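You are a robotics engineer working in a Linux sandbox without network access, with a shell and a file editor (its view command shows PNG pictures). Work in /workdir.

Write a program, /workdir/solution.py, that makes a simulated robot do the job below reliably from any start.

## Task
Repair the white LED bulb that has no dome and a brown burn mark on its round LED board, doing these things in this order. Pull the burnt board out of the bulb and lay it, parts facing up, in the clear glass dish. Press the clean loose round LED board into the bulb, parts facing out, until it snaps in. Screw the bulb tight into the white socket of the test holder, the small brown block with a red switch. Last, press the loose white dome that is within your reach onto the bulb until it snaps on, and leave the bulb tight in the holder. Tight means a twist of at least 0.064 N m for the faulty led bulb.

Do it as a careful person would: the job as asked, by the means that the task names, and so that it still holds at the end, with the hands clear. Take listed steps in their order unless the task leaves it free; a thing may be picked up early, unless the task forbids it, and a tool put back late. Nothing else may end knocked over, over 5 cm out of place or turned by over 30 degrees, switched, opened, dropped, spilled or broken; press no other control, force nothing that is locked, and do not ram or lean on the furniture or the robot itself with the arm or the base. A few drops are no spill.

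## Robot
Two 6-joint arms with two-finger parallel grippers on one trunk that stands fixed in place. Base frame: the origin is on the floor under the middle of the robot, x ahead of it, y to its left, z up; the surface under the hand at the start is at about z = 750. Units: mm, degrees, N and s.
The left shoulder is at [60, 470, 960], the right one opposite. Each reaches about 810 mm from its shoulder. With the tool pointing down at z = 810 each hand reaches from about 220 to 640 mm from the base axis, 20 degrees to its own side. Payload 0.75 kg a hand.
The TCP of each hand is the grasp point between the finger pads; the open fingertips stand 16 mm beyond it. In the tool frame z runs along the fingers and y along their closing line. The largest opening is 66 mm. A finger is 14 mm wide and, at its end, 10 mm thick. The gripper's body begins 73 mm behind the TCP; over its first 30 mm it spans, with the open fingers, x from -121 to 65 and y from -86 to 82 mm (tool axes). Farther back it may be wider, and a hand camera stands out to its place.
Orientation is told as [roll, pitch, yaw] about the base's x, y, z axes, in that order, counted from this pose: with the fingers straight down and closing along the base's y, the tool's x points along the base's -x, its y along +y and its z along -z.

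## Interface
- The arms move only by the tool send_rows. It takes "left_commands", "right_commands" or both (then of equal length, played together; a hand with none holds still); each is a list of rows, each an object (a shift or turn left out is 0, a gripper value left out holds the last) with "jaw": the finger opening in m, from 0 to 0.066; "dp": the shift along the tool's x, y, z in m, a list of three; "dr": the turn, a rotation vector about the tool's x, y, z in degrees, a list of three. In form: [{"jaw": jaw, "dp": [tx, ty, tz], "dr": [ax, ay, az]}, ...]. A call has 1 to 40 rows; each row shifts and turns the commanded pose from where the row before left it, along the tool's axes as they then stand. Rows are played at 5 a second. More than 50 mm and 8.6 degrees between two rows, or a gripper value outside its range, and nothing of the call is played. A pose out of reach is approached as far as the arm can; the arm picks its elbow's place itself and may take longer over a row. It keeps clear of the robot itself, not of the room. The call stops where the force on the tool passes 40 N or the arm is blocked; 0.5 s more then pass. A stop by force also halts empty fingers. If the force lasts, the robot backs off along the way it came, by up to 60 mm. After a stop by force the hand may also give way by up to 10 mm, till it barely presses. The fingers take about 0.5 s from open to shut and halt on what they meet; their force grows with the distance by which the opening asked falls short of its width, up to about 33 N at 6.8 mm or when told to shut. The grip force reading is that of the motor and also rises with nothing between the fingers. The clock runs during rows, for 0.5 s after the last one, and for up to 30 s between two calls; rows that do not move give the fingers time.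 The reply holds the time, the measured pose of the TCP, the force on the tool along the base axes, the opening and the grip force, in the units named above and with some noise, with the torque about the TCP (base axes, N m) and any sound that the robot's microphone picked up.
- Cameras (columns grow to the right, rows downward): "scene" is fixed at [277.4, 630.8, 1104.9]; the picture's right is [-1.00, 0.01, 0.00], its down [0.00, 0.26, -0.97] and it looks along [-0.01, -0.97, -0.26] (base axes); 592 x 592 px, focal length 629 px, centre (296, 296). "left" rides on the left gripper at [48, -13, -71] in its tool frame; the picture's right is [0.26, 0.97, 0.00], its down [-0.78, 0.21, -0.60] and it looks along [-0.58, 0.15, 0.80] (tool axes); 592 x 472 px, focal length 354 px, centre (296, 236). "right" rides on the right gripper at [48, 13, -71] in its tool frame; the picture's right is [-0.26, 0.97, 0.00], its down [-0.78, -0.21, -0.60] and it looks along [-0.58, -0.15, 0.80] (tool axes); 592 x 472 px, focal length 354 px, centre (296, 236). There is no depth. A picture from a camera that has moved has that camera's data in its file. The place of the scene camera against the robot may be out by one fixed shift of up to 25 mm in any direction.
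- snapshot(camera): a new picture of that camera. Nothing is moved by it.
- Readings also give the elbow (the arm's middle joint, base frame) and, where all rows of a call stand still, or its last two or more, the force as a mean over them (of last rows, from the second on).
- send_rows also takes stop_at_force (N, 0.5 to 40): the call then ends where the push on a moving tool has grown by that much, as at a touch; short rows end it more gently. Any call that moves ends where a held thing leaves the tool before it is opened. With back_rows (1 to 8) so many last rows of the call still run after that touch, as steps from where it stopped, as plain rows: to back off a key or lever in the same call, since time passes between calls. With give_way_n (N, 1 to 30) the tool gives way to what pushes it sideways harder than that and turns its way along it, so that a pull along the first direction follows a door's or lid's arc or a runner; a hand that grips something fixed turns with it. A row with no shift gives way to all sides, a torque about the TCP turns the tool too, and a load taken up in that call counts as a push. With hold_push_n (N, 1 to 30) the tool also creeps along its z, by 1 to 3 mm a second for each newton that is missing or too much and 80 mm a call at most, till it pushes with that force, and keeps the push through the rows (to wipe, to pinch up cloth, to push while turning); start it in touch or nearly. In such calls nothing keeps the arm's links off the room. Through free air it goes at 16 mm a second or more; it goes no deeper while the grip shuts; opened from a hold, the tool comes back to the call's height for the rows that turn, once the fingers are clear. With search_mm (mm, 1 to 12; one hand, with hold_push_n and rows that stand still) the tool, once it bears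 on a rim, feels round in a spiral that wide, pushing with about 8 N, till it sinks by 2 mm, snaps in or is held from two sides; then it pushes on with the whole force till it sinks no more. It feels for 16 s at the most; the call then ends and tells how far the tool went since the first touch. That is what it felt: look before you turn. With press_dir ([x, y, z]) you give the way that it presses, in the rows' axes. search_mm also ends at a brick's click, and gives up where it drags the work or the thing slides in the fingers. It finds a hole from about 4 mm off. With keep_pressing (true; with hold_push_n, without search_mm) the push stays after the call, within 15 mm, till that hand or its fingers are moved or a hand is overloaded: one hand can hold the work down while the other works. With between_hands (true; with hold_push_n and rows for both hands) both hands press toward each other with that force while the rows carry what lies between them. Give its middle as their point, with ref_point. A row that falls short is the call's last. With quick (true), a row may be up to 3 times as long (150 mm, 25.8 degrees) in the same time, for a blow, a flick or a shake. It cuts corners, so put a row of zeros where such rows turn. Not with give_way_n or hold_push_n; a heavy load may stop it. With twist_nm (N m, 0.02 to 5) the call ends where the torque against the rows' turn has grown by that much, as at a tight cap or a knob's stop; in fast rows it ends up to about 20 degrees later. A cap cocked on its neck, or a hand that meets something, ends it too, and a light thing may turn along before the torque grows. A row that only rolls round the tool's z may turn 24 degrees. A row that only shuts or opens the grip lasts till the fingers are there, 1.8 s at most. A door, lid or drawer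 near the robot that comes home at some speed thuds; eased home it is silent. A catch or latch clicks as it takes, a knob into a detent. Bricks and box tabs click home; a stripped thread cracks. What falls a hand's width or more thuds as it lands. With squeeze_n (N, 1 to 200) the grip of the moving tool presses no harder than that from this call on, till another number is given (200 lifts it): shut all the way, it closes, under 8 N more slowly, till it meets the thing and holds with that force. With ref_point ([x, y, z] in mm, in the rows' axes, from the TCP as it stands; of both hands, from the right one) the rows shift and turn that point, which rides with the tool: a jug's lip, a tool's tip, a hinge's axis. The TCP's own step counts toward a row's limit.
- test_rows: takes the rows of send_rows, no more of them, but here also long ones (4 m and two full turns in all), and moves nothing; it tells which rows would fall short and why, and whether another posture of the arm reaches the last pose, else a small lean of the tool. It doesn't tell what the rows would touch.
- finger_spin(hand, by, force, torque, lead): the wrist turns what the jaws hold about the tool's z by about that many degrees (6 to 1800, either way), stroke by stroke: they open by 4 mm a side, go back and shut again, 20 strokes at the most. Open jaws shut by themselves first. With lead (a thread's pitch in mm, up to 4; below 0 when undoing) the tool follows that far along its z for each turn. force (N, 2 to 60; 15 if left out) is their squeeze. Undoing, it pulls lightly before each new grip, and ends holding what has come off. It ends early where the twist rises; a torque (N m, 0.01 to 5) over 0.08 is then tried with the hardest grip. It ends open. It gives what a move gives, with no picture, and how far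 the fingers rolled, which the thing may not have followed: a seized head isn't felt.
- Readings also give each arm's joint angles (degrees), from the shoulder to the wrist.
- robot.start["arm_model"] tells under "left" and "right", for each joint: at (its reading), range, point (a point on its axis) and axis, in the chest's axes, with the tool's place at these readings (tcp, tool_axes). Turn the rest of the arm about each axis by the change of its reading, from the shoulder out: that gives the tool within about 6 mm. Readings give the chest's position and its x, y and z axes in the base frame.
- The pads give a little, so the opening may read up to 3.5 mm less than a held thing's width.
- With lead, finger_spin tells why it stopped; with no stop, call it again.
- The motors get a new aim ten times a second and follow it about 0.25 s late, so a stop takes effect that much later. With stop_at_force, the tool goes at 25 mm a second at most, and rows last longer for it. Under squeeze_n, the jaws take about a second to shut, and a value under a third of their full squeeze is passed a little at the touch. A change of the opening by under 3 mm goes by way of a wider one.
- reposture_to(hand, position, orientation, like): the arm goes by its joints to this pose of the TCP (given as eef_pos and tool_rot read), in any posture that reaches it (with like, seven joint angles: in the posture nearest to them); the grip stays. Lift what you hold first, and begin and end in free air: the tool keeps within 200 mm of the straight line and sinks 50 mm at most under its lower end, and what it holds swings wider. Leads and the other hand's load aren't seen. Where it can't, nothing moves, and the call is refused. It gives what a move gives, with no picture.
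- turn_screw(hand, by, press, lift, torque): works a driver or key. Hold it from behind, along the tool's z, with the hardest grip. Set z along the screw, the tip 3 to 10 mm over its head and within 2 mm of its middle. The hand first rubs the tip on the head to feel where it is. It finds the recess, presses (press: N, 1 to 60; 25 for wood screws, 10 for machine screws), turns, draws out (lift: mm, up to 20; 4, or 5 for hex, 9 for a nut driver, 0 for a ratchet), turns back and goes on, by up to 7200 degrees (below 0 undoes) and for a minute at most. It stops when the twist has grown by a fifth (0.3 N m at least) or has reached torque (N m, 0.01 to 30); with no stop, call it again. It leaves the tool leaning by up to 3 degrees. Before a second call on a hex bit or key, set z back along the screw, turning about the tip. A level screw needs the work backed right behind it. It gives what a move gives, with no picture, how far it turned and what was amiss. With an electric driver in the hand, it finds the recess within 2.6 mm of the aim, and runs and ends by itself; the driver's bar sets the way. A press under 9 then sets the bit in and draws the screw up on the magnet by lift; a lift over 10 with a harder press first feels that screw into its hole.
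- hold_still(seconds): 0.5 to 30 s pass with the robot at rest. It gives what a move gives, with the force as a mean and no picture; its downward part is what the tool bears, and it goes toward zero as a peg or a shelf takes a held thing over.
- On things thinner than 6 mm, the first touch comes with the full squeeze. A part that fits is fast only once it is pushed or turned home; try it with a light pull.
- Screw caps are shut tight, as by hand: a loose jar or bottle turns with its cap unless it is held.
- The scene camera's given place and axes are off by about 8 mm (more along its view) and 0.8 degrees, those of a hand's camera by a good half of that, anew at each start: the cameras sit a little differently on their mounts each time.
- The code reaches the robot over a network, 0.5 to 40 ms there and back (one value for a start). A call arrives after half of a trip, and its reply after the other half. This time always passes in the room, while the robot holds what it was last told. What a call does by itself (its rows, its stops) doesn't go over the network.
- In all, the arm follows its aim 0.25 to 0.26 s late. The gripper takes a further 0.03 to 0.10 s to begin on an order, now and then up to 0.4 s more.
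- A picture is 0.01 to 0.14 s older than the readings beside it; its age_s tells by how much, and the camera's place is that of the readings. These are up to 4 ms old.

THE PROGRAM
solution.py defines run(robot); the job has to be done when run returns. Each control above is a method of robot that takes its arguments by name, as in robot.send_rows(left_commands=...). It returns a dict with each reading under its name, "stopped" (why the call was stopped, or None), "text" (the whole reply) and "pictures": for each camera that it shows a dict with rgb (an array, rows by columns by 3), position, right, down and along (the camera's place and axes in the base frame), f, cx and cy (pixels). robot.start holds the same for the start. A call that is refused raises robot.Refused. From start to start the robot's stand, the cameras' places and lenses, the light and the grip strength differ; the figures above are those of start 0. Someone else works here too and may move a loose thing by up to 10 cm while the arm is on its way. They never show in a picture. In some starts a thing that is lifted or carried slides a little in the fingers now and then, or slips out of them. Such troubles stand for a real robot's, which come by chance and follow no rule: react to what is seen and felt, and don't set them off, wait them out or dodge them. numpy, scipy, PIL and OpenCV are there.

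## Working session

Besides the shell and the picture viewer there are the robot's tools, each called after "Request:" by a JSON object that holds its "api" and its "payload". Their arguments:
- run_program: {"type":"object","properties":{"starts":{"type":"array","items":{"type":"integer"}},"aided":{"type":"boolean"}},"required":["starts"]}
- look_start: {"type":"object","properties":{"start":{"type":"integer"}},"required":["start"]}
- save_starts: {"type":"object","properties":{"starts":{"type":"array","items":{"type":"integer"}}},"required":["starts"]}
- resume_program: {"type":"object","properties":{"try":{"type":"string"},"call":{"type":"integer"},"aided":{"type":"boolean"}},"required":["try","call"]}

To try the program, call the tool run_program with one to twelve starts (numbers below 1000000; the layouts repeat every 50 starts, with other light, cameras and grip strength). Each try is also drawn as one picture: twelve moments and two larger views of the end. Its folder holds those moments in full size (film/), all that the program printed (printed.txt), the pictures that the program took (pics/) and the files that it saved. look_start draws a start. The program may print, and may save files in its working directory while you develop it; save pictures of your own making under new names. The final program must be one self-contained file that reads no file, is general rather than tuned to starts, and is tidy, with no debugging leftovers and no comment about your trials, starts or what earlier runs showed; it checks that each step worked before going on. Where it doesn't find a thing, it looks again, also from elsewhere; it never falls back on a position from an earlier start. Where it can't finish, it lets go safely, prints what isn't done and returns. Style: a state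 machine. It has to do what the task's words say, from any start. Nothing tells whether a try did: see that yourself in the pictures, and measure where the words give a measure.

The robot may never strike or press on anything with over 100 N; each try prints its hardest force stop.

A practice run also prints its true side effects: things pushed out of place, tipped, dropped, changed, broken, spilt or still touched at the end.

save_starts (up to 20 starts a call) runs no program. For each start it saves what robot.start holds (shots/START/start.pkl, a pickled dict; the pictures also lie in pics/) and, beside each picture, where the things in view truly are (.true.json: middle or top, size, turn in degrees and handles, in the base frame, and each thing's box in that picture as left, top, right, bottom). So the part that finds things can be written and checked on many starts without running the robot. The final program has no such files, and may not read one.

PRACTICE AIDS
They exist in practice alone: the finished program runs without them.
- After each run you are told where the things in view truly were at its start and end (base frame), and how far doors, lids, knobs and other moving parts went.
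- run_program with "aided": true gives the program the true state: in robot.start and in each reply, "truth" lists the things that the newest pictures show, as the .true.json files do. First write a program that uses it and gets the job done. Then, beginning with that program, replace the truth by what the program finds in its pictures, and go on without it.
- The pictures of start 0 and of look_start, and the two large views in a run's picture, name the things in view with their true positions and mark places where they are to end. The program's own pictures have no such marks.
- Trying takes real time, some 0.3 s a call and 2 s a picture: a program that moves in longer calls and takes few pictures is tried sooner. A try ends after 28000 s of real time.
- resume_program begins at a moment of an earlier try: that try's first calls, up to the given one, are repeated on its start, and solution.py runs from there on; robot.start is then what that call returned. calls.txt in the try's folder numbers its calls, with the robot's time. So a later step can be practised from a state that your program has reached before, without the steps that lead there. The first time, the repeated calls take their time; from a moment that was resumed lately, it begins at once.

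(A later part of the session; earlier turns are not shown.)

Request:
{"api": "run_program", "payload": {"starts": [0,1,2,3,4,5], "aided": true}}

```text
start 0: the program ran to its end; ended at 81 s after 63 calls; force stops 0; side effects: none; picture: runs/008_start0/film.png
truly, at the start (base frame, mm): faulty led bulb middle [320.0, -50.0, 786.0], turned -90.0 degrees; faulty led board middle [320.0, -50.0, 827.0], turned -90.0 degrees; glass dish middle [320.0, -250.0, 763.0], turned -90.0 degrees; bulb test holder middle [497.0, 120.0, 775.0], turned -90.0 degrees; bulb diffuser middle [310.0, 70.0, 768.0], turned -90.0 degrees; black crocodile clip middle [473.0, -139.0, 754.0], turned 176.0 degrees; new led board middle [300.0, -150.0, 757.0], turned -90.0 degrees; green hook clip lead middle [571.0, -250.0, 752.0]; green hook clip middle [489.0, -95.0, 753.0], turned 99.0 degrees; yellow hook clip lead middle [575.0, -247.0, 752.0]; bulb test switch middle [496.0, 86.0, 778.0], turned to -12.0 degrees (shut -12.0, open 12.0); red hook clip middle [515.0, -104.0, 753.0], turned 103.0 degrees; yellow hook clip middle [501.0, -93.0, 753.0], turned 96.0 degrees; red hook clip lead middle [584.0, -249.0, 752.0]; black tester clip middle [546.0, -390.0, 755.0], turned -56.0 degrees; black crocodile clip lead middle [591.0, -233.0, 753.0]
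truly, at the end (base frame, mm): faulty led bulb middle [320.0, -50.0, 786.0], turned -90.0 degrees; faulty led board middle [320.0, -50.0, 827.0], turned -90.0 degrees; glass dish middle [320.0, -250.0, 763.0], turned -90.0 degrees; bulb test holder middle [497.0, 120.0, 775.0], turned -90.0 degrees; bulb test holder plug middle [515.0, 302.0, 781.0], turned 0.0 degrees; new led board middle [300.0, -150.0, 757.0], turned -90.0 degrees; bulb test holder cord middle [491.0, 229.0, 767.0]; red tester clip middle [534.0, -448.0, 755.0], turned -98.0 degrees; black tester clip middle [546.0, -390.0, 755.0], turned -56.0 degrees; driver chip middle [483.0, -570.0, 751.0], turned -50.0 degrees; red probe plug middle [545.0, -476.0, 754.0], turned -98.0 degrees; black probe lead middle [546.0, -481.0, 754.0]; black probe plug middle [574.0, -402.0, 754.0], turned -56.0 degrees; bulb diffuser middle [310.0, 70.0, 768.0], turned -90.0 degrees; red probe lead middle [505.0, -588.0, 753.0]; black crocodile clip middle [473.0, -139.0, 754.0], turned 176.0 degrees
truly, parts that move: bulb test switch turns from -12 (shut) to 12 (open) degrees: -12 at the start, -12 to -12 on the way, -12 at the end
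right (290, 170, 1010, 0, 22, 0) [ 2.1  1.1 -4.2] 0.4 [44.5 26.1 72.3 15.2 97.8 44.4] 5.3
right (340, 30, 960, -15, 18, 25) [-1.5 -0.2 -8.2] 1.0 [49.9 38.7 63.3 22.  69.8 71. ] 7.9
right (400, 120, 930, 0, -5, -20) [-0.1  0.7 -5.8] 0.9 [46.9 37.6 67.7 -2.5 71.1 27.7] 10.8
right (330, 90, 920, 25, 10, -60) [-0.6 -1.6 -4.2] 0.9 [ 64.8  43.7  63.5 -24.5  86.2   7. ] 13.8
right (380, 220, 950, -25, 20, 40) [ 1.   1.6 -0.6] 0.3 [ 25.1  15.2 101.7  35.4  52.6  50. ] 19.1
right (330, 150, 900, -10, -15, 75) [ 0.4 -1.9 -2.7] 0.7 [ 58.2  30.9  86.  -19.6  67.8 140. ] 23.4
right (390, 60, 900, -35, -10, -10) [ 0.1 -2.  -5.8] 1.0 [42.2 35.4 85.1 39.3 39.4  2.9] 29.4
right (400, 200, 990, 10, 18, -35) [ 1.4  1.  -4.7] 0.8 [ 42.   41.5  51.9  -8.2 106.3   4.7] 33.2
right (300, 230, 930, 0, 0, 0) [ 1.4 -0.3  0.1] 0.2 [ 44.9  13.1 102.2  -0.2  64.8  44.9] 36.3
right (400, 140, 890, -20, -25, 10) [-0.  -1.9 -3.3] 0.9 [ 47.8  25.6 100.7 -21.2  25.6  70. ] 39.0
left (290, 170, 1010, 0, 22, 0) [ 0.1 -0.7 -2.7] 0.2 [-44.5  25.4  73.  -15.5  97.4 -44.3] 44.3
left (340, 30, 960, -15, 18, 25) [-1.9  0.9 -2.3] 0.4 [-49.8  37.9  63.5 -22.3  69.9 -71. ] 46.8
left (400, 120, 930, 0, -5, -20) [-1.1  1.4 -1. ] 0.7 [-46.6  36.7  68.2   2.   71.3 -27.2] 49.8
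left (330, 90, 920, 25, 10, -60) [-0.1  0.6 -1.6] 0.4 [-64.7  43.4  63.2  24.2  86.2  -6.7] 52.8
left (380, 220, 950, -25, 20, 40) [ 0.4 -0.7  0.6] 0.6 [-24.7  14.9 102.  -36.2  52.7 -49.4] 58.1
left (330, 150, 900, -10, -15, 75) [ 1.4  1.1 -1.8] 0.3 [ -57.9   30.7   85.9   19.    67.5 -139.6] 62.6
left (390, 60, 900, -35, -10, -10) [ 0.2 -0.2  0.4] 0.4 [-42.2  34.9  84.9 -40.1  39.6  -2.5] 68.6
left (400, 200, 990, 10, 18, -35) [-0.   0.3 -2.5] 0.6 [-41.9  40.9  52.4   7.9 106.2  -4.4] 72.3
left (300, 230, 930, 0, 0, 0) [0.3 1.5 1.4] 0.3 [-44.6  12.5 102.6  -0.3  64.7 -44.4] 75.5
left (400, 140, 890, -20, -25, 10) [-3.2  1.7 -0.5] 0.6 [-47.9  24.9 101.2  20.5  25.4 -69.7] 78.2

start 1: the program crashed; ended at 0 s after 1 calls; force stops 0; side effects: none; picture: runs/008_start1/film.png
truly, at the start (base frame, mm): faulty led bulb middle [420.0, 0.0, 786.0], turned -90.0 degrees; faulty led board middle [420.0, 0.0, 827.0], turned -90.0 degrees; glass dish middle [420.0, -200.0, 763.0], turned -90.0 degrees; bulb test holder middle [597.0, 169.0, 775.0], turned -90.0 degrees; new led board middle [400.0, -100.0, 757.0], turned -90.0 degrees; bulb diffuser middle [410.0, 120.0, 768.0], turned -90.0 degrees; black crocodile clip middle [573.0, -89.0, 754.0], turned 176.0 degrees; green hook clip middle [589.0, -45.0, 753.0], turned 99.0 degrees; yellow hook clip middle [601.0, -43.0, 753.0], turned 96.0 degrees; bulb test switch middle [596.0, 136.0, 778.0], turned to -12.0 degrees (shut -12.0, open 12.0); red hook clip middle [615.0, -54.0, 753.0], turned 103.0 degrees
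truly, at the end (base frame, mm): faulty led bulb middle [420.0, 0.0, 786.0], turned -90.0 degrees; faulty led board middle [420.0, 0.0, 827.0], turned -90.0 degrees; glass dish middle [420.0, -200.0, 763.0], turned -90.0 degrees; bulb test holder middle [597.0, 169.0, 775.0], turned -90.0 degrees; new led board middle [400.0, -100.0, 757.0], turned -90.0 degrees; bulb diffuser middle [410.0, 120.0, 768.0], turned -90.0 degrees; black crocodile clip middle [573.0, -89.0, 754.0], turned 176.0 degrees; green hook clip middle [589.0, -45.0, 753.0], turned 99.0 degrees; yellow hook clip middle [601.0, -43.0, 753.0], turned 96.0 degrees; bulb test switch middle [596.0, 136.0, 778.0], turned to -12.0 degrees (shut -12.0, open 12.0); red hook clip middle [615.0, -54.0, 753.0], turned 103.0 degrees
truly, parts that move: bulb test switch turns from -12 (shut) to 12 (open) degrees: -12 at the start, -12 to -12 on the way, -12 at the end
Traceback (most recent call last):
  File "solution.py", line 531, in run
    L.go(L.swing(spose(L,park)))
    ~~~~^^^^^^^^^^^^^^^^^^^^^^^^
  File "solution.py", line 292, in go
    stopped = self.follow(path, step, **options)
  File "solution.py", line 268, in follow
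    return self.send(poses, **options)
           ~~~~~~~~~^^^^^^^^^^^^^^^^^^
  File "solution.py", line 251, in send
    stopped = self.rig.call("send_rows", **{f"{self.hand}_commands": rows}, **options)["stopped"]
              ~~~~~~~~~~~~~^^^^^^^^^^^^^^^^^^^^^^^^^^^^^^^^^^^^^^^^^^^^^^^^^^^^^^^^^^^
  File "solution.py", line 187, in call
    raise Trouble(f"{control} was refused: {refusal}") from None
<run_path>.Trouble: send_rows was refused: 0.06609999999999999 is not a number from 0 to 0.066

start 2: the program ran to its end; ended at 79 s after 63 calls; force stops 0; side effects: none; picture: runs/008_start2/film.png
truly, at the start (base frame, mm): faulty led bulb middle [320.0, 0.0, 786.0], turned -90.0 degrees; faulty led board middle [320.0, 0.0, 827.0], turned -90.0 degrees; glass dish middle [320.0, -200.0, 763.0], turned -90.0 degrees; bulb test holder middle [497.0, 169.0, 775.0], turned -90.0 degrees; bulb diffuser middle [310.0, 120.0, 768.0], turned -90.0 degrees; bulb test switch middle [496.0, 136.0, 778.0], turned to -12.0 degrees (shut -12.0, open 12.0); bulb test holder cord middle [491.0, 279.0, 767.0]; hot air wand middle [574.0, 210.0, 780.0], turned 90.0 degrees; bulb test holder plug middle [515.0, 352.0, 781.0], turned 0.0 degrees; new led board middle [300.0, -100.0, 757.0], turned -90.0 degrees; usb lead socket middle [527.0, -26.0, 754.0], turned 95.0 degrees; green hook clip middle [489.0, -45.0, 753.0], turned 99.0 degrees; yellow hook clip middle [501.0, -43.0, 753.0], turned 96.0 degrees; red hook clip middle [515.0, -54.0, 753.0], turned 103.0 degrees; red lead plug middle [537.0, -55.0, 754.0], turned 104.0 degrees; black crocodile clip middle [473.0, -89.0, 754.0], turned 176.0 degrees
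truly, at the end (base frame, mm): faulty led bulb middle [320.0, 0.0, 786.0], turned -90.0 degrees; faulty led board middle [320.0, 0.0, 827.0], turned -90.0 degrees; glass dish middle [320.0, -200.0, 763.0], turned -90.0 degrees; bulb test holder middle [497.0, 169.0, 775.0], turned -90.0 degrees; bulb test holder cord middle [491.0, 279.0, 767.0]; bulb diffuser middle [310.0, 120.0, 768.0], turned -90.0 degrees; driver chip middle [483.0, -520.0, 751.0], turned -50.0 degrees; red tester clip middle [534.0, -398.0, 755.0], turned -98.0 degrees; black tester clip middle [546.0, -341.0, 755.0], turned -56.0 degrees; red probe plug middle [545.0, -426.0, 754.0], turned -98.0 degrees; black probe lead middle [546.0, -431.0, 754.0]; red probe lead middle [505.0, -538.0, 753.0]; new led board middle [300.0, -100.0, 757.0], turned -90.0 degrees; black probe plug middle [574.0, -353.0, 754.0], turned -56.0 degrees; bulb test switch middle [496.0, 136.0, 778.0], turned to -12.0 degrees (shut -12.0, open 12.0); red test probe middle [544.0, -554.0, 755.0], turned 97.0 degrees
truly, parts that move: bulb test switch turns from -12 (shut) to 12 (open) degrees: -12 at the start, -12 to -12 on the way, -12 at the end
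right (290, 170, 1010, 0, 22, 0) [ 1.7  0.  -2.9] 0.5 [44.3 25.9 72.5 15.6 97.9 44.3] 4.2
right (340, 30, 960, -15, 18, 25) [-1.   1.4 -4.7] 0.8 [50.  38.8 62.6 22.  70.3 71.2] 6.7
right (400, 120, 930, 0, -5, -20) [-1.5 -0.4 -4. ] 0.9 [46.7 37.1 68.2 -2.  71.1 27.4] 9.5
right (330, 90, 920, 25, 10, -60) [-0.8  0.2 -4.2] 0.4 [ 64.8  43.7  63.2 -24.2  86.1   7.1] 12.4
right (380, 220, 950, -25, 20, 40) [-0.3  0.6  0.1] 0.3 [ 24.9  14.9 102.   35.6  52.8  49.9] 17.6
right (330, 150, 900, -10, -15, 75) [ 0.4  0.2 -2.6] 0.3 [ 58.1  30.9  85.8 -19.   67.5 139.7] 21.9
right (390, 60, 900, -35, -10, -10) [-1.   0.1 -5. ] 0.7 [42.3 35.4 85.1 40.2 39.5  2.4] 27.9
right (400, 200, 990, 10, 18, -35) [ 0.1  2.2 -3.9] 0.8 [ 42.1  41.3  51.9  -7.7 106.3   4.4] 31.5
right (300, 230, 930, 0, 0, 0) [ 0.8 -0.7  0.9] 0.4 [ 44.6  12.7 102.4   0.5  64.7  44.4] 34.6
right (400, 140, 890, -20, -25, 10) [-2.1  1.1 -5. ] 1.0 [ 48.1  25.9 100.5 -20.5  25.6  70. ] 37.3
left (290, 170, 1010, 0, 22, 0) [ 1.3  1.6 -2.6] 0.5 [-44.4  25.5  72.8 -15.1  97.9 -44.3] 42.6
left (340, 30, 960, -15, 18, 25) [ 0.7  1.9 -5.1] 0.7 [-49.5  38.4  63.4 -22.2  70.  -70.8] 45.2
left (400, 120, 930, 0, -5, -20) [-0.7  0.2 -5.5] 0.8 [-46.9  37.2  68.3   2.5  70.8 -27.9] 48.1
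left (330, 90, 920, 25, 10, -60) [-0.2  0.8 -3.7] 0.9 [-64.8  43.9  62.9  24.4  86.7  -7.1] 50.9
left (380, 220, 950, -25, 20, 40) [ 0.  -0.5 -0.4] 0.3 [-24.9  14.8 102.3 -35.9  52.4 -49.6] 56.2
left (330, 150, 900, -10, -15, 75) [-0.1  1.5 -1.9] 0.8 [ -58.3   30.8   85.9   19.5   68.1 -140. ] 60.7
left (390, 60, 900, -35, -10, -10) [-0.1  1.9 -3.8] 0.9 [-42.2  35.2  85.1 -39.4  39.7  -2.9] 66.5
left (400, 200, 990, 10, 18, -35) [-1.8  0.5 -5.2] 0.5 [-42.1  40.5  53.6   7.9 105.3  -4.8] 70.2
left (300, 230, 930, 0, 0, 0) [ 0.4 -0.9  0.5] 0.1 [-45.1  12.9 102.3   0.   64.6 -45.1] 73.5
left (400, 140, 890, -20, -25, 10) [-0.9  2.7 -2.9] 0.7 [-47.8  25.3 101.1  21.2  25.3 -70.2] 76.1

start 3: the program crashed; ended at 3 s after 2 calls; force stops 0; side effects: none; picture: runs/008_start3/film.png
truly, at the start (base frame, mm): faulty led bulb middle [420.0, 50.0, 786.0], turned -90.0 degrees; faulty led board middle [420.0, 50.0, 827.0], turned -90.0 degrees; glass dish middle [420.0, -150.0, 763.0], turned -90.0 degrees; bulb test holder middle [597.0, 220.0, 775.0], turned -90.0 degrees; new led board middle [400.0, -50.0, 757.0], turned -90.0 degrees; black crocodile clip middle [573.0, -39.0, 754.0], turned 176.0 degrees; green hook clip middle [589.0, 5.0, 753.0], turned 99.0 degrees; yellow hook clip middle [601.0, 7.0, 753.0], turned 96.0 degrees; red hook clip middle [615.0, -4.0, 753.0], turned 103.0 degrees; red lead plug middle [637.0, -5.0, 754.0], turned 104.0 degrees; usb lead socket middle [627.0, 24.0, 754.0], turned 95.0 degrees; green hook clip lead middle [671.0, -150.0, 752.0]; bulb diffuser middle [410.0, 170.0, 768.0], turned -90.0 degrees; yellow hook clip lead middle [675.0, -147.0, 752.0]; red hook clip lead middle [684.0, -149.0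, 752.0]; black tester clip middle [646.0, -290.0, 755.0], turned -56.0 degrees
truly, at the end (base frame, mm): faulty led bulb middle [420.0, 50.0, 786.0], turned -90.0 degrees; faulty led board middle [420.0, 50.0, 827.0], turned -90.0 degrees; glass dish middle [420.0, -150.0, 763.0], turned -90.0 degrees; bulb test holder middle [597.0, 220.0, 775.0], turned -90.0 degrees; new led board middle [400.0, -50.0, 757.0], turned -90.0 degrees; black crocodile clip middle [573.0, -39.0, 754.0], turned 176.0 degrees; green hook clip middle [589.0, 5.0, 753.0], turned 99.0 degrees; yellow hook clip middle [601.0, 7.0, 753.0], turned 96.0 degrees; red hook clip middle [615.0, -4.0, 753.0], turned 103.0 degrees; bulb diffuser middle [410.0, 170.0, 768.0], turned -90.0 degrees; red lead plug middle [637.0, -5.0, 754.0], turned 104.0 degrees; usb lead socket middle [627.0, 24.0, 754.0], turned 95.0 degrees; green hook clip lead middle [671.0, -150.0, 752.0]; yellow hook clip lead middle [675.0, -147.0, 752.0]; red hook clip lead middle [684.0, -149.0, 752.0]; black tester clip middle [646.0, -290.0, 755.0], turned -56.0 degrees
Traceback (most recent call last):
  File "solution.py", line 535, in run
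    g=spose(a,s); a.go(a.swing(g)); a.rest(); views.append(a.look())
                  ~~~~^^^^^^^^^^^^
  File "solution.py", line 292, in go
    stopped = self.follow(path, step, **options)
  File "solution.py", line 268, in follow
    return self.send(poses, **options)
           ~~~~~~~~~^^^^^^^^^^^^^^^^^^
  File "solution.py", line 251, in send
    stopped = self.rig.call("send_rows", **{f"{self.hand}_commands": rows}, **options)["stopped"]
              ~~~~~~~~~~~~~^^^^^^^^^^^^^^^^^^^^^^^^^^^^^^^^^^^^^^^^^^^^^^^^^^^^^^^^^^^
  File "solution.py", line 187, in call
    raise Trouble(f"{control} was refused: {refusal}") from None
<run_path>.Trouble: send_rows was refused: 0.06609999999999999 is not a number from 0 to 0.066

start 4: the program ran to its end; ended at 80 s after 63 calls; force stops 0; side effects: none; picture: runs/008_start4/film.png
truly, at the start (base frame, mm): faulty led bulb middle [370.0, 50.0, 786.0], turned -90.0 degrees; faulty led board middle [370.0, 50.0, 827.0], turned -90.0 degrees; glass dish middle [370.0, -150.0, 763.0], turned -90.0 degrees; bulb test holder middle [547.0, 220.0, 775.0], turned -90.0 degrees; new led board middle [350.0, -50.0, 757.0], turned -90.0 degrees; bulb diffuser middle [360.0, 170.0, 768.0], turned -90.0 degrees; black crocodile clip middle [523.0, -39.0, 754.0], turned 176.0 degrees; green hook clip middle [539.0, 5.0, 753.0], turned 99.0 degrees; yellow hook clip middle [551.0, 7.0, 753.0], turned 96.0 degrees; red hook clip middle [565.0, -4.0, 753.0], turned 103.0 degrees; red lead plug middle [587.0, -5.0, 754.0], turned 104.0 degrees; usb lead socket middle [577.0, 24.0, 754.0], turned 95.0 degrees; bulb test switch middle [546.0, 186.0, 778.0], turned to -12.0 degrees (shut -12.0, open 12.0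); green hook clip lead middle [621.0, -150.0, 752.0]; yellow hook clip lead middle [625.0, -147.0, 752.0]; red hook clip lead middle [634.0, -149.0, 752.0]
truly, at the end (base frame, mm): faulty led bulb middle [370.0, 50.0, 786.0], turned -90.0 degrees; faulty led board middle [370.0, 50.0, 827.0], turned -90.0 degrees; glass dish middle [370.0, -150.0, 763.0], turned -90.0 degrees; bulb test holder middle [547.0, 220.0, 775.0], turned -90.0 degrees; bulb diffuser middle [360.0, 170.0, 768.0], turned -90.0 degrees; bulb test holder cord middle [541.0, 329.0, 767.0]; bulb test holder plug middle [565.0, 402.0, 781.0], turned 0.0 degrees; driver chip middle [533.0, -470.0, 751.0], turned -50.0 degrees; red probe lead middle [555.0, -488.0, 753.0]; red tester clip middle [584.0, -348.0, 755.0], turned -98.0 degrees; bulb test switch middle [546.0, 186.0, 778.0], turned to -12.0 degrees (shut -12.0, open 12.0); black probe lead middle [596.0, -381.0, 754.0]; red probe plug middle [595.0, -376.0, 754.0], turned -98.0 degrees; tweezers middle [529.0, -578.0, 755.0], turned 76.0 degrees; tweezer leaf middle [531.0, -591.0, 754.0], turned to -0.0 degrees (shut 0.0, open 4.0); black tester clip middle [596.0, -290.0, 755.0], turned -56.0 degrees
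truly, parts that move: bulb test switch turns from -12 (shut) to 12 (open) degrees: -12 at the start, -12 to -12 on the way, -12 at the end; tweezer leaf turns from 0 (shut) to 4 (open) degrees: -0 at the start, -0 to -0 on the way, -0 at the end
right (290, 170, 1010, 0, 22, 0) [ 1.6  1.6 -0.6] 0.3 [44.5 25.7 72.1 15.4 97.9 44.8] 4.3
right (340, 30, 960, -15, 18, 25) [-1.7  0.1 -3.4] 0.4 [49.8 38.2 63.4 22.4 69.8 71. ] 6.9
right (400, 120, 930, 0, -5, -20) [-1.2  0.7 -3.4] 0.9 [46.9 37.3 67.7 -2.3 71.4 27.6] 9.8
right (330, 90, 920, 25, 10, -60) [-0.5 -0.1 -1.1] 0.6 [ 64.8  43.6  62.9 -24.4  86.5   7. ] 12.8
right (380, 220, 950, -25, 20, 40) [0.7 0.8 0. ] 0.5 [ 24.8  15.2 101.7  35.6  53.   49.9] 18.1
right (330, 150, 900, -10, -15, 75) [-0.5 -0.8 -1.5] 0.4 [ 58.2  30.7  86.  -19.2  67.8 139.9] 22.5
right (390, 60, 900, -35, -10, -10) [-0.6 -0.8 -4. ] 0.8 [42.2 35.2 85.2 39.9 39.4  2.7] 28.4
right (400, 200, 990, 10, 18, -35) [ 0.6 -0.  -4.3] 0.5 [ 41.9  41.   52.5  -7.9 105.8   4.5] 32.2
right (300, 230, 930, 0, 0, 0) [-1.   0.7  1.9] 0.4 [ 45.   12.7 102.3   0.4  64.9  44.7] 35.3
right (400, 140, 890, -20, -25, 10) [-1.  -1.2 -2.1] 0.6 [ 47.8  25.4 100.9 -20.7  25.3  69.8] 38.1
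left (290, 170, 1010, 0, 22, 0) [ 1.4 -2.3 -5. ] 0.6 [-44.7  26.3  72.2 -15.2  97.9 -44.7] 43.6
left (340, 30, 960, -15, 18, 25) [-0.4  0.  -6.8] 0.8 [-49.8  38.7  63.1 -22.1  70.  -70.9] 46.1
left (400, 120, 930, 0, -5, -20) [-0.3  0.  -3.9] 0.7 [-46.7  37.2  68.    2.3  71.  -27.7] 49.1
left (330, 90, 920, 25, 10, -60) [ 0.5  0.1 -3.8] 0.5 [-64.7  43.8  63.   24.3  86.2  -6.8] 52.0
left (380, 220, 950, -25, 20, 40) [-0.7 -0.9 -0.6] 0.3 [-25.   14.9 102.1 -35.6  52.6 -49.9] 57.4
left (330, 150, 900, -10, -15, 75) [-0.3  1.  -2.7] 0.8 [ -58.2   31.    85.8   19.3   68.1 -139.8] 61.7
left (390, 60, 900, -35, -10, -10) [-2.   1.5 -5.2] 1.3 [-42.3  35.3  85.1 -39.2  39.9  -3.4] 67.7
left (400, 200, 990, 10, 18, -35) [-1.2 -1.9 -4.7] 0.8 [-42.1  41.2  52.3   7.7 106.2  -4.7] 71.4
left (300, 230, 930, 0, 0, 0) [-0.7 -0.3  1.2] 0.1 [-45.1  12.8 102.3  -0.1  65.  -45.1] 74.6
left (400, 140, 890, -20, -25, 10) [-1.9  2.5 -2.4] 0.8 [-47.9  25.2 101.1  21.1  25.5 -70.3] 77.3

start 5: the program crashed; ended at 2 s after 2 calls; force stops 0; side effects: none; picture: runs/008_start5/film.png
truly, at the start (base frame, mm): faulty led bulb middle [370.0, 0.0, 786.0], turned -90.0 degrees; faulty led board middle [370.0, 0.0, 827.0], turned -90.0 degrees; glass dish middle [370.0, -200.0, 763.0], turned -90.0 degrees; bulb test holder middle [547.0, 170.0, 775.0], turned -90.0 degrees; new led board middle [350.0, -100.0, 757.0], turned -90.0 degrees; black crocodile clip middle [523.0, -89.0, 754.0], turned 176.0 degrees; bulb diffuser middle [360.0, 120.0, 768.0], turned -90.0 degrees; green hook clip middle [539.0, -45.0, 753.0], turned 99.0 degrees; yellow hook clip middle [551.0, -43.0, 753.0], turned 96.0 degrees; red hook clip middle [565.0, -54.0, 753.0], turned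 103.0 degrees; red lead plug middle [587.0, -55.0, 754.0], turned 104.0 degrees; green hook clip lead middle [621.0, -200.0, 752.0]; yellow hook clip lead middle [625.0, -197.0, 752.0]; usb lead socket middle [577.0, -26.0, 754.0], turned 95.0 degrees; red hook clip lead middle [634.0, -199.0, 752.0]; black crocodile clip lead middle [641.0, -183.0, 753.0]
truly, at the end (base frame, mm): faulty led bulb middle [370.0, 0.0, 786.0], turned -90.0 degrees; faulty led board middle [370.0, 0.0, 827.0], turned -90.0 degrees; glass dish middle [370.0, -200.0, 763.0], turned -90.0 degrees; bulb test holder middle [547.0, 170.0, 775.0], turned -90.0 degrees; new led board middle [350.0, -100.0, 757.0], turned -90.0 degrees; black crocodile clip middle [523.0, -89.0, 754.0], turned 176.0 degrees; green hook clip middle [539.0, -45.0, 753.0], turned 99.0 degrees; yellow hook clip middle [551.0, -43.0, 753.0], turned 96.0 degrees; red hook clip middle [565.0, -54.0, 753.0], turned 103.0 degrees; red lead plug middle [587.0, -55.0, 754.0], turned 104.0 degrees; green hook clip lead middle [621.0, -200.0, 752.0]; yellow hook clip lead middle [625.0, -197.0, 752.0]; usb lead socket middle [577.0, -26.0, 754.0], turned 95.0 degrees; red hook clip lead middle [634.0, -199.0, 752.0]; black crocodile clip lead middle [641.0, -183.0, 753.0]; black tester clip middle [596.0, -340.0, 755.0], turned -56.0 degrees
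Traceback (most recent call last):
  File "solution.py", line 535, in run
    g=spose(a,s); a.go(a.swing(g)); a.rest(); views.append(a.look())
                  ~~~~^^^^^^^^^^^^
  File "solution.py", line 292, in go
    stopped = self.follow(path, step, **options)
  File "solution.py", line 268, in follow
    return self.send(poses, **options)
           ~~~~~~~~~^^^^^^^^^^^^^^^^^^
  File "solution.py", line 251, in send
    stopped = self.rig.call("send_rows", **{f"{self.hand}_commands": rows}, **options)["stopped"]
              ~~~~~~~~~~~~~^^^^^^^^^^^^^^^^^^^^^^^^^^^^^^^^^^^^^^^^^^^^^^^^^^^^^^^^^^^
  File "solution.py", line 187, in call
    raise Trouble(f"{control} was refused: {refusal}") from None
<run_path>.Trouble: send_rows was refused: 0.06620000000000001 is not a number from 0 to 0.066
```

```bash
cd /workdir && ls && ls src dev runs | head -100 && cat src/a_geometry.py src/b_arm.py
```

```text
an3.py
an4.py
ba.py
chk.py
chk2.py
crop.py
dev
fit.py
grid.py
kin.py
mont.py
pics
runs
sheet.py
shots
solution.py
src
start0
t.py
tab.py
v
dev:
base.py
base2.py
e1.py
e2.py
e3.py
e4.py
e5.py
rec.py

runs:
002_start1
004_start0
005_start0
005_start3
006_start0
006_start3
007_start3
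008_start0
008_start1
008_start2
008_start3
008_start4
008_start5

src:
a_geometry.py
b_arm.py
c_calibration.py
from dataclasses import dataclass, field

import cv2
import numpy as np
from scipy import ndimage
from scipy.optimize import least_squares
from scipy.spatial import cKDTree
from scipy.spatial.transform import Rotation

# ---------------------------------------------------------------------------
# Geometry (mm; radians unless a name or a call says degrees)
# ---------------------------------------------------------------------------
EX, EY, UP = np.eye(3)
TOOL_DOWN = np.diag([-1.0, 1.0, -1.0])
rad, deg, norm = np.radians, np.degrees, np.linalg.norm


class Trouble(Exception):
    """A step did not work; the state machine decides how to go on."""


def turn(vector):
    return cv2.Rodrigues(np.asarray(vector, float))[0]


def turn_vector(matrix):
    return Rotation.from_matrix(matrix).as_rotvec()


def skew(v):
    return np.cross(np.eye(3), np.asarray(v)[..., None, :])


def unit(v):
    return v / norm(v, axis=-1, keepdims=True)


def wrap(angle):
    return (angle + np.pi) % (2 * np.pi) - np.pi


def heading(angle):
    return np.stack([np.cos(angle), np.sin(angle), np.zeros_like(angle)], -1)


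def bearing(v):
    return np.arctan2(v[1], v[0])


def tool_axes(camera_side, lean=0.0):
    """Fingers down, the hand's camera toward a bearing, the wrist leaning to that side."""
    return turn(UP * (camera_side + np.pi)) @ turn(-EY * lean) @ TOOL_DOWN


@dataclass
class Pose:
    p: np.ndarray
    R: np.ndarray = field(default_factory=lambda: np.eye(3))

    def __matmul__(self, other):
        return Pose(self.p + self.R @ other.p, self.R @ other.R)

    def inverse(self):
        return Pose(-self.R.T @ self.p, self.R.T)

    def place(self, points):
        return np.asarray(points, float) @ self.R.T + self.p

    def shifted(self, shift):
        return Pose(self.p + shift, self.R)

    def toward(self, other, part):
        swing = turn_vector(other.R @ self.R.T)
        return Pose(self.p + part * (other.p - self.p), turn(part * swing) @ self.R)

    def gap(self, other):
        """Distance in mm and angle in degrees to another pose."""
        return norm(other.p - self.p), deg(norm(turn_vector(other.R @ self.R.T)))

    @property
    def tilt(self):
        return deg(np.arccos(np.clip(self.R[2, 2], -1, 1)))


# ---------------------------------------------------------------------------
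# Arms
# ---------------------------------------------------------------------------
JAW_OPEN = 66.0
JOINT_LOW = rad([-170, -85, 8, -170, -100, -170])
JOINT_HIGH = rad([170, 79, 160, 170, 123, 170])
FRICTION_BAND = rad([0.15, 1.05, 0.33, 0.16, 0.18, 0.1])
ROW_MM, ROW_DEG, ROWS_PER_CALL = 48.0, 8.2, 40


class Chain:
    """Kinematics of one arm: waist, shoulder, elbow and a roll-pitch-roll wrist."""

    def __init__(self, start, hand):
        model = start["arm_model"][hand]
        points = np.array(model["point"])
        self.shoulder = points[1] + start["chest position"]
        self.upper = norm(points[3] - points[1])
        self.fore = norm(points[5] - points[3])
        self.hand = norm(model["tcp"] - points[5])
        self.mirror = np.sign(model["axis"][0][2])

    def frames(self, q):
        """The tool's pose, and a point and the direction of each joint's axis."""
        waist = turn(UP * q[0])
        elbow = self.shoulder + self.upper * waist @ [np.sin(q[1]), 0, np.cos(q[1])]
        fore = waist @ turn(EY * (q[1] + q[2]))
        wrist = elbow + self.fore * fore[:, 2]
        rolled = fore @ turn(UP * q[3])
        tool = rolled @ turn(EY * q[4]) @ turn(UP * q[5])
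        points = np.array([self.shoulder, self.shoulder, elbow, wrist, wrist, wrist])
        axes = np.array([UP, waist[:, 1], waist[:, 1], fore[:, 2], rolled[:, 1], tool[:, 2]])
        return Pose(wrist + self.hand * tool[:, 2], tool), points, axes

    def forward(self, q):
        return self.frames(q)[0]

    def jacobian(self, q, point):
        _, points, axes = self.frames(q)
        return np.vstack([np.cross(axes, point - points).T, axes.T])

    def inverse(self, pose, near):
        """Joint angles for a pose, with the wrist posture that is nearest to `near`."""
        reach = pose.p - self.hand * pose.R[:, 2] - self.shoulder
        cosine = (reach @ reach - self.upper ** 2 - self.fore ** 2) / (2 * self.upper * self.fore)
        elbow = np.arccos(np.clip(cosine, -1, 1))
        shoulder = np.arctan2(norm(reach[:2]), reach[2]) - np.arctan2(
            self.fore * np.sin(elbow), self.upper + self.fore * np.cos(elbow))
        waist = bearing(reach)
        rest = (turn(UP * waist) @ turn(EY * (shoulder + elbow))).T @ pose.R
        roll, pitch = bearing(rest[:, 2]), np.arccos(np.clip(rest[2, 2], -1, 1))
        if abs(wrap(roll - near[3])) > np.pi / 2:
            roll, pitch = wrap(roll + np.pi), -pitch
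        spin = bearing((turn(UP * roll) @ turn(EY * pitch)).T @ rest[:, 0])
        return np.array([waist, shoulder, elbow, roll, pitch, spin])


def within_limits(q):
    return bool(np.all(q >= JOINT_LOW) and np.all(q <= JOINT_HIGH))


@dataclass
class View:
    """A picture with the pose of its camera (x right, y down, z along)."""
    rgb: np.ndarray
    f: float
    centre: np.ndarray
    camera: Pose
    arm: "Arm" = None
    joints: np.ndarray = None
    width: float = JAW_OPEN

    def project(self, points):
        local = (np.asarray(points, float) - self.camera.p) @ self.camera.R
        return self.centre - 0.5 + self.f * local[..., :2] / np.maximum(local[..., 2:], 1.0)

    def rays(self, pixels):
        flat = (np.asarray(pixels, float) + 0.5 - self.centre) / self.f
        return unit(np.concatenate([flat, np.ones_like(flat[..., :1])], -1) @ self.camera.R.T)

    def on_level(self, pixels, z):
        rays = self.rays(pixels)
        return self.camera.p + rays * (z - self.camera.p[2]) / np.minimum(rays[..., 2:], -1e-3)


def make_view(picture):
    axes = np.array([picture["right"], picture["down"], picture["along"]]).T
    camera = Pose(np.array(picture["position"], float), Rotation.from_matrix(axes).as_matrix())
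    return View(np.asarray(picture["rgb"]), picture["f"], np.array([picture["cx"], picture["cy"]]), camera)


class Rig:
    """The robot and its latest readings."""

    def __init__(self, robot):
        self.robot = robot
        self.readings = robot.start

    def call(self, control, **arguments):
        try:
            self.readings = getattr(self.robot, control)(**arguments)
        except self.robot.Refused as refusal:
            raise Trouble(f"{control} was refused: {refusal}") from None
        return self.readings


class Arm:
    """One arm in calibrated coordinates: true joint angles are the readings plus `offsets`."""

    def __init__(self, rig, hand):
        self.rig, self.hand = rig, hand
        self.chain = Chain(rig.robot.start, hand)
        self.offsets = np.zeros(6)
        self.bias = np.zeros(6)
        self.jaw = self.width
        self.command = self.read_pose()
        camera = self.command.inverse() @ make_view(rig.robot.start["pictures"][hand]).camera
        self.mount = camera

    def reading(self, name):
        return self.rig.readings[f"{self.hand}_{name}"]

    def read_pose(self):
        axes = Rotation.from_euler("xyz", self.reading("tool_rot"), degrees=True).as_matrix()
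        return Pose(np.array(self.reading("eef_pos"), float), axes @ TOOL_DOWN)

    def read_joints(self):
        forearm_roll = rad(self.reading("joint angles")[4]) * self.chain.mirror
        return self.chain.inverse(self.read_pose(), [0, 0, 0, forearm_roll])

    @property
    def joints(self):
        return self.read_joints() + self.offsets

    @property
    def pose(self):
        return self.chain.forward(self.joints)

    @property
    def width(self):
        return float(self.reading("width"))

    @property
    def force(self):
        return np.array(self.reading("ft_force"), float)

    def solve(self, pose):
        """Joint angles for a true pose with the forearm upright, or None out of reach."""
        q = self.chain.inverse(pose, np.zeros(6))
        return q if within_limits(q - self.offsets) else None

    def look(self):
        view = make_view(self.rig.robot.snapshot(camera=self.hand)["pictures"][self.hand])
        view.arm, view.joints, view.width = self, self.read_joints(), self.width
        view.camera = self.pose @ self.mount
        return view

    def send(self, poses, **options):
        """Play commanded poses, one row each. Returns the reason of a stop, if there was one."""
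        for first in range(0, len(poses), ROWS_PER_CALL):
            rows, before = [], self.command
            for pose in poses[first:first + ROWS_PER_CALL]:
                step = before.inverse() @ pose
                rows.append({"jaw": self.jaw / 1000, "dp": (step.p / 1000).round(7).tolist(),
                             "dr": deg(turn_vector(step.R)).round(5).tolist()})
                before = pose
            stopped = self.rig.call("send_rows", **{f"{self.hand}_commands": rows}, **options)["stopped"]
            self.command = self.read_pose() if stopped else before
            if stopped:
                return stopped
        return None

    def follow(self, path, step=30.0, **options):
        """Play a path of true joint angles; each moving joint is led by its friction."""
        poses, last = [], self.joints
        for q in path:
            lead = FRICTION_BAND * np.clip((q - last) / rad(0.05), -1, 1)
            aim = np.clip(q - self.offsets + self.bias + lead, JOINT_LOW - rad(3), JOINT_HIGH + rad(2))
            before, pose = (poses or [self.command])[-1], self.chain.forward(aim)
            distance, angle = before.gap(pose)
            count = int(np.ceil(max(distance / min(step, ROW_MM), angle / ROW_DEG, 0.1)))
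            poses += [before.toward(pose, (k + 1) / count) for k in range(count)]
            last = q
        return self.send(poses, **options)

    def line(self, goal, step):
        """Joint angles along the straight way to a true pose."""
        start, q = self.pose, self.joints
        distance, angle = start.gap(goal)
        count = int(np.ceil(max(distance / step, angle / 6.0, 0.1)))
        path = []
        for k in range(count):
            q = self.chain.inverse(start.toward(goal, (k + 1) / count), q)
            path.append(q)
        if not within_limits(path[-1] - self.offsets):
            raise Trouble(f"the {self.hand} hand cannot reach its goal")
        return path

    def swing(self, goal):
        """Joint angles along the straight way in joint space to a true pose."""
        start, end = self.joints, self.solve(goal)
        if end is None:
            raise Trouble(f"the {self.hand} hand cannot reach its goal")
        count = int(np.ceil(max(self.pose.gap(goal)[0] / 30, np.abs(end - start).max() / rad(6), 0.1)))
        return [start + (end - start) * (k + 1) / count for k in range(count)]

    def go(self, path, step=45.0, **options):
        stopped = self.follow(path, step, **options)
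        if stopped:
            raise Trouble(f"the {self.hand} hand was stopped: {stopped}")

    def move(self, goal, step=25.0):
        self.go(self.line(goal, step))

    def settle(self, goal, across=0.6, height=1.0, tries=10):
        """Bring the tool to a true pose against the joints' friction. Returns the miss."""
        for _ in range(tries):
            miss = goal.p - self.pose.p
            if norm(miss[:2]) < across and abs(miss[2]) < height and self.pose.gap(goal)[1] < 0.8:
                break
            before = self.joints
            wanted = self.chain.inverse(goal, before)
            self.go([wanted])
            asked, went = wanted - before, self.joints - before
            driven = np.abs(asked) > rad(0.05)
            gain = np.where(went * np.sign(asked) > rad(0.05), 0.7, 1.0)
            self.bias += np.where(driven, gain, 0.5) * np.clip(asked - went, -rad(0.6), rad(0.6))
        return goal.p - self.pose.p

    def rest(self, rows=1):
        self.send([self.command] * rows)

    def grip(self, width, **options):
        self.jaw = float(np.clip(width, 0, JAW_OPEN))
        return self.send([self.command] * 2, **options)
```

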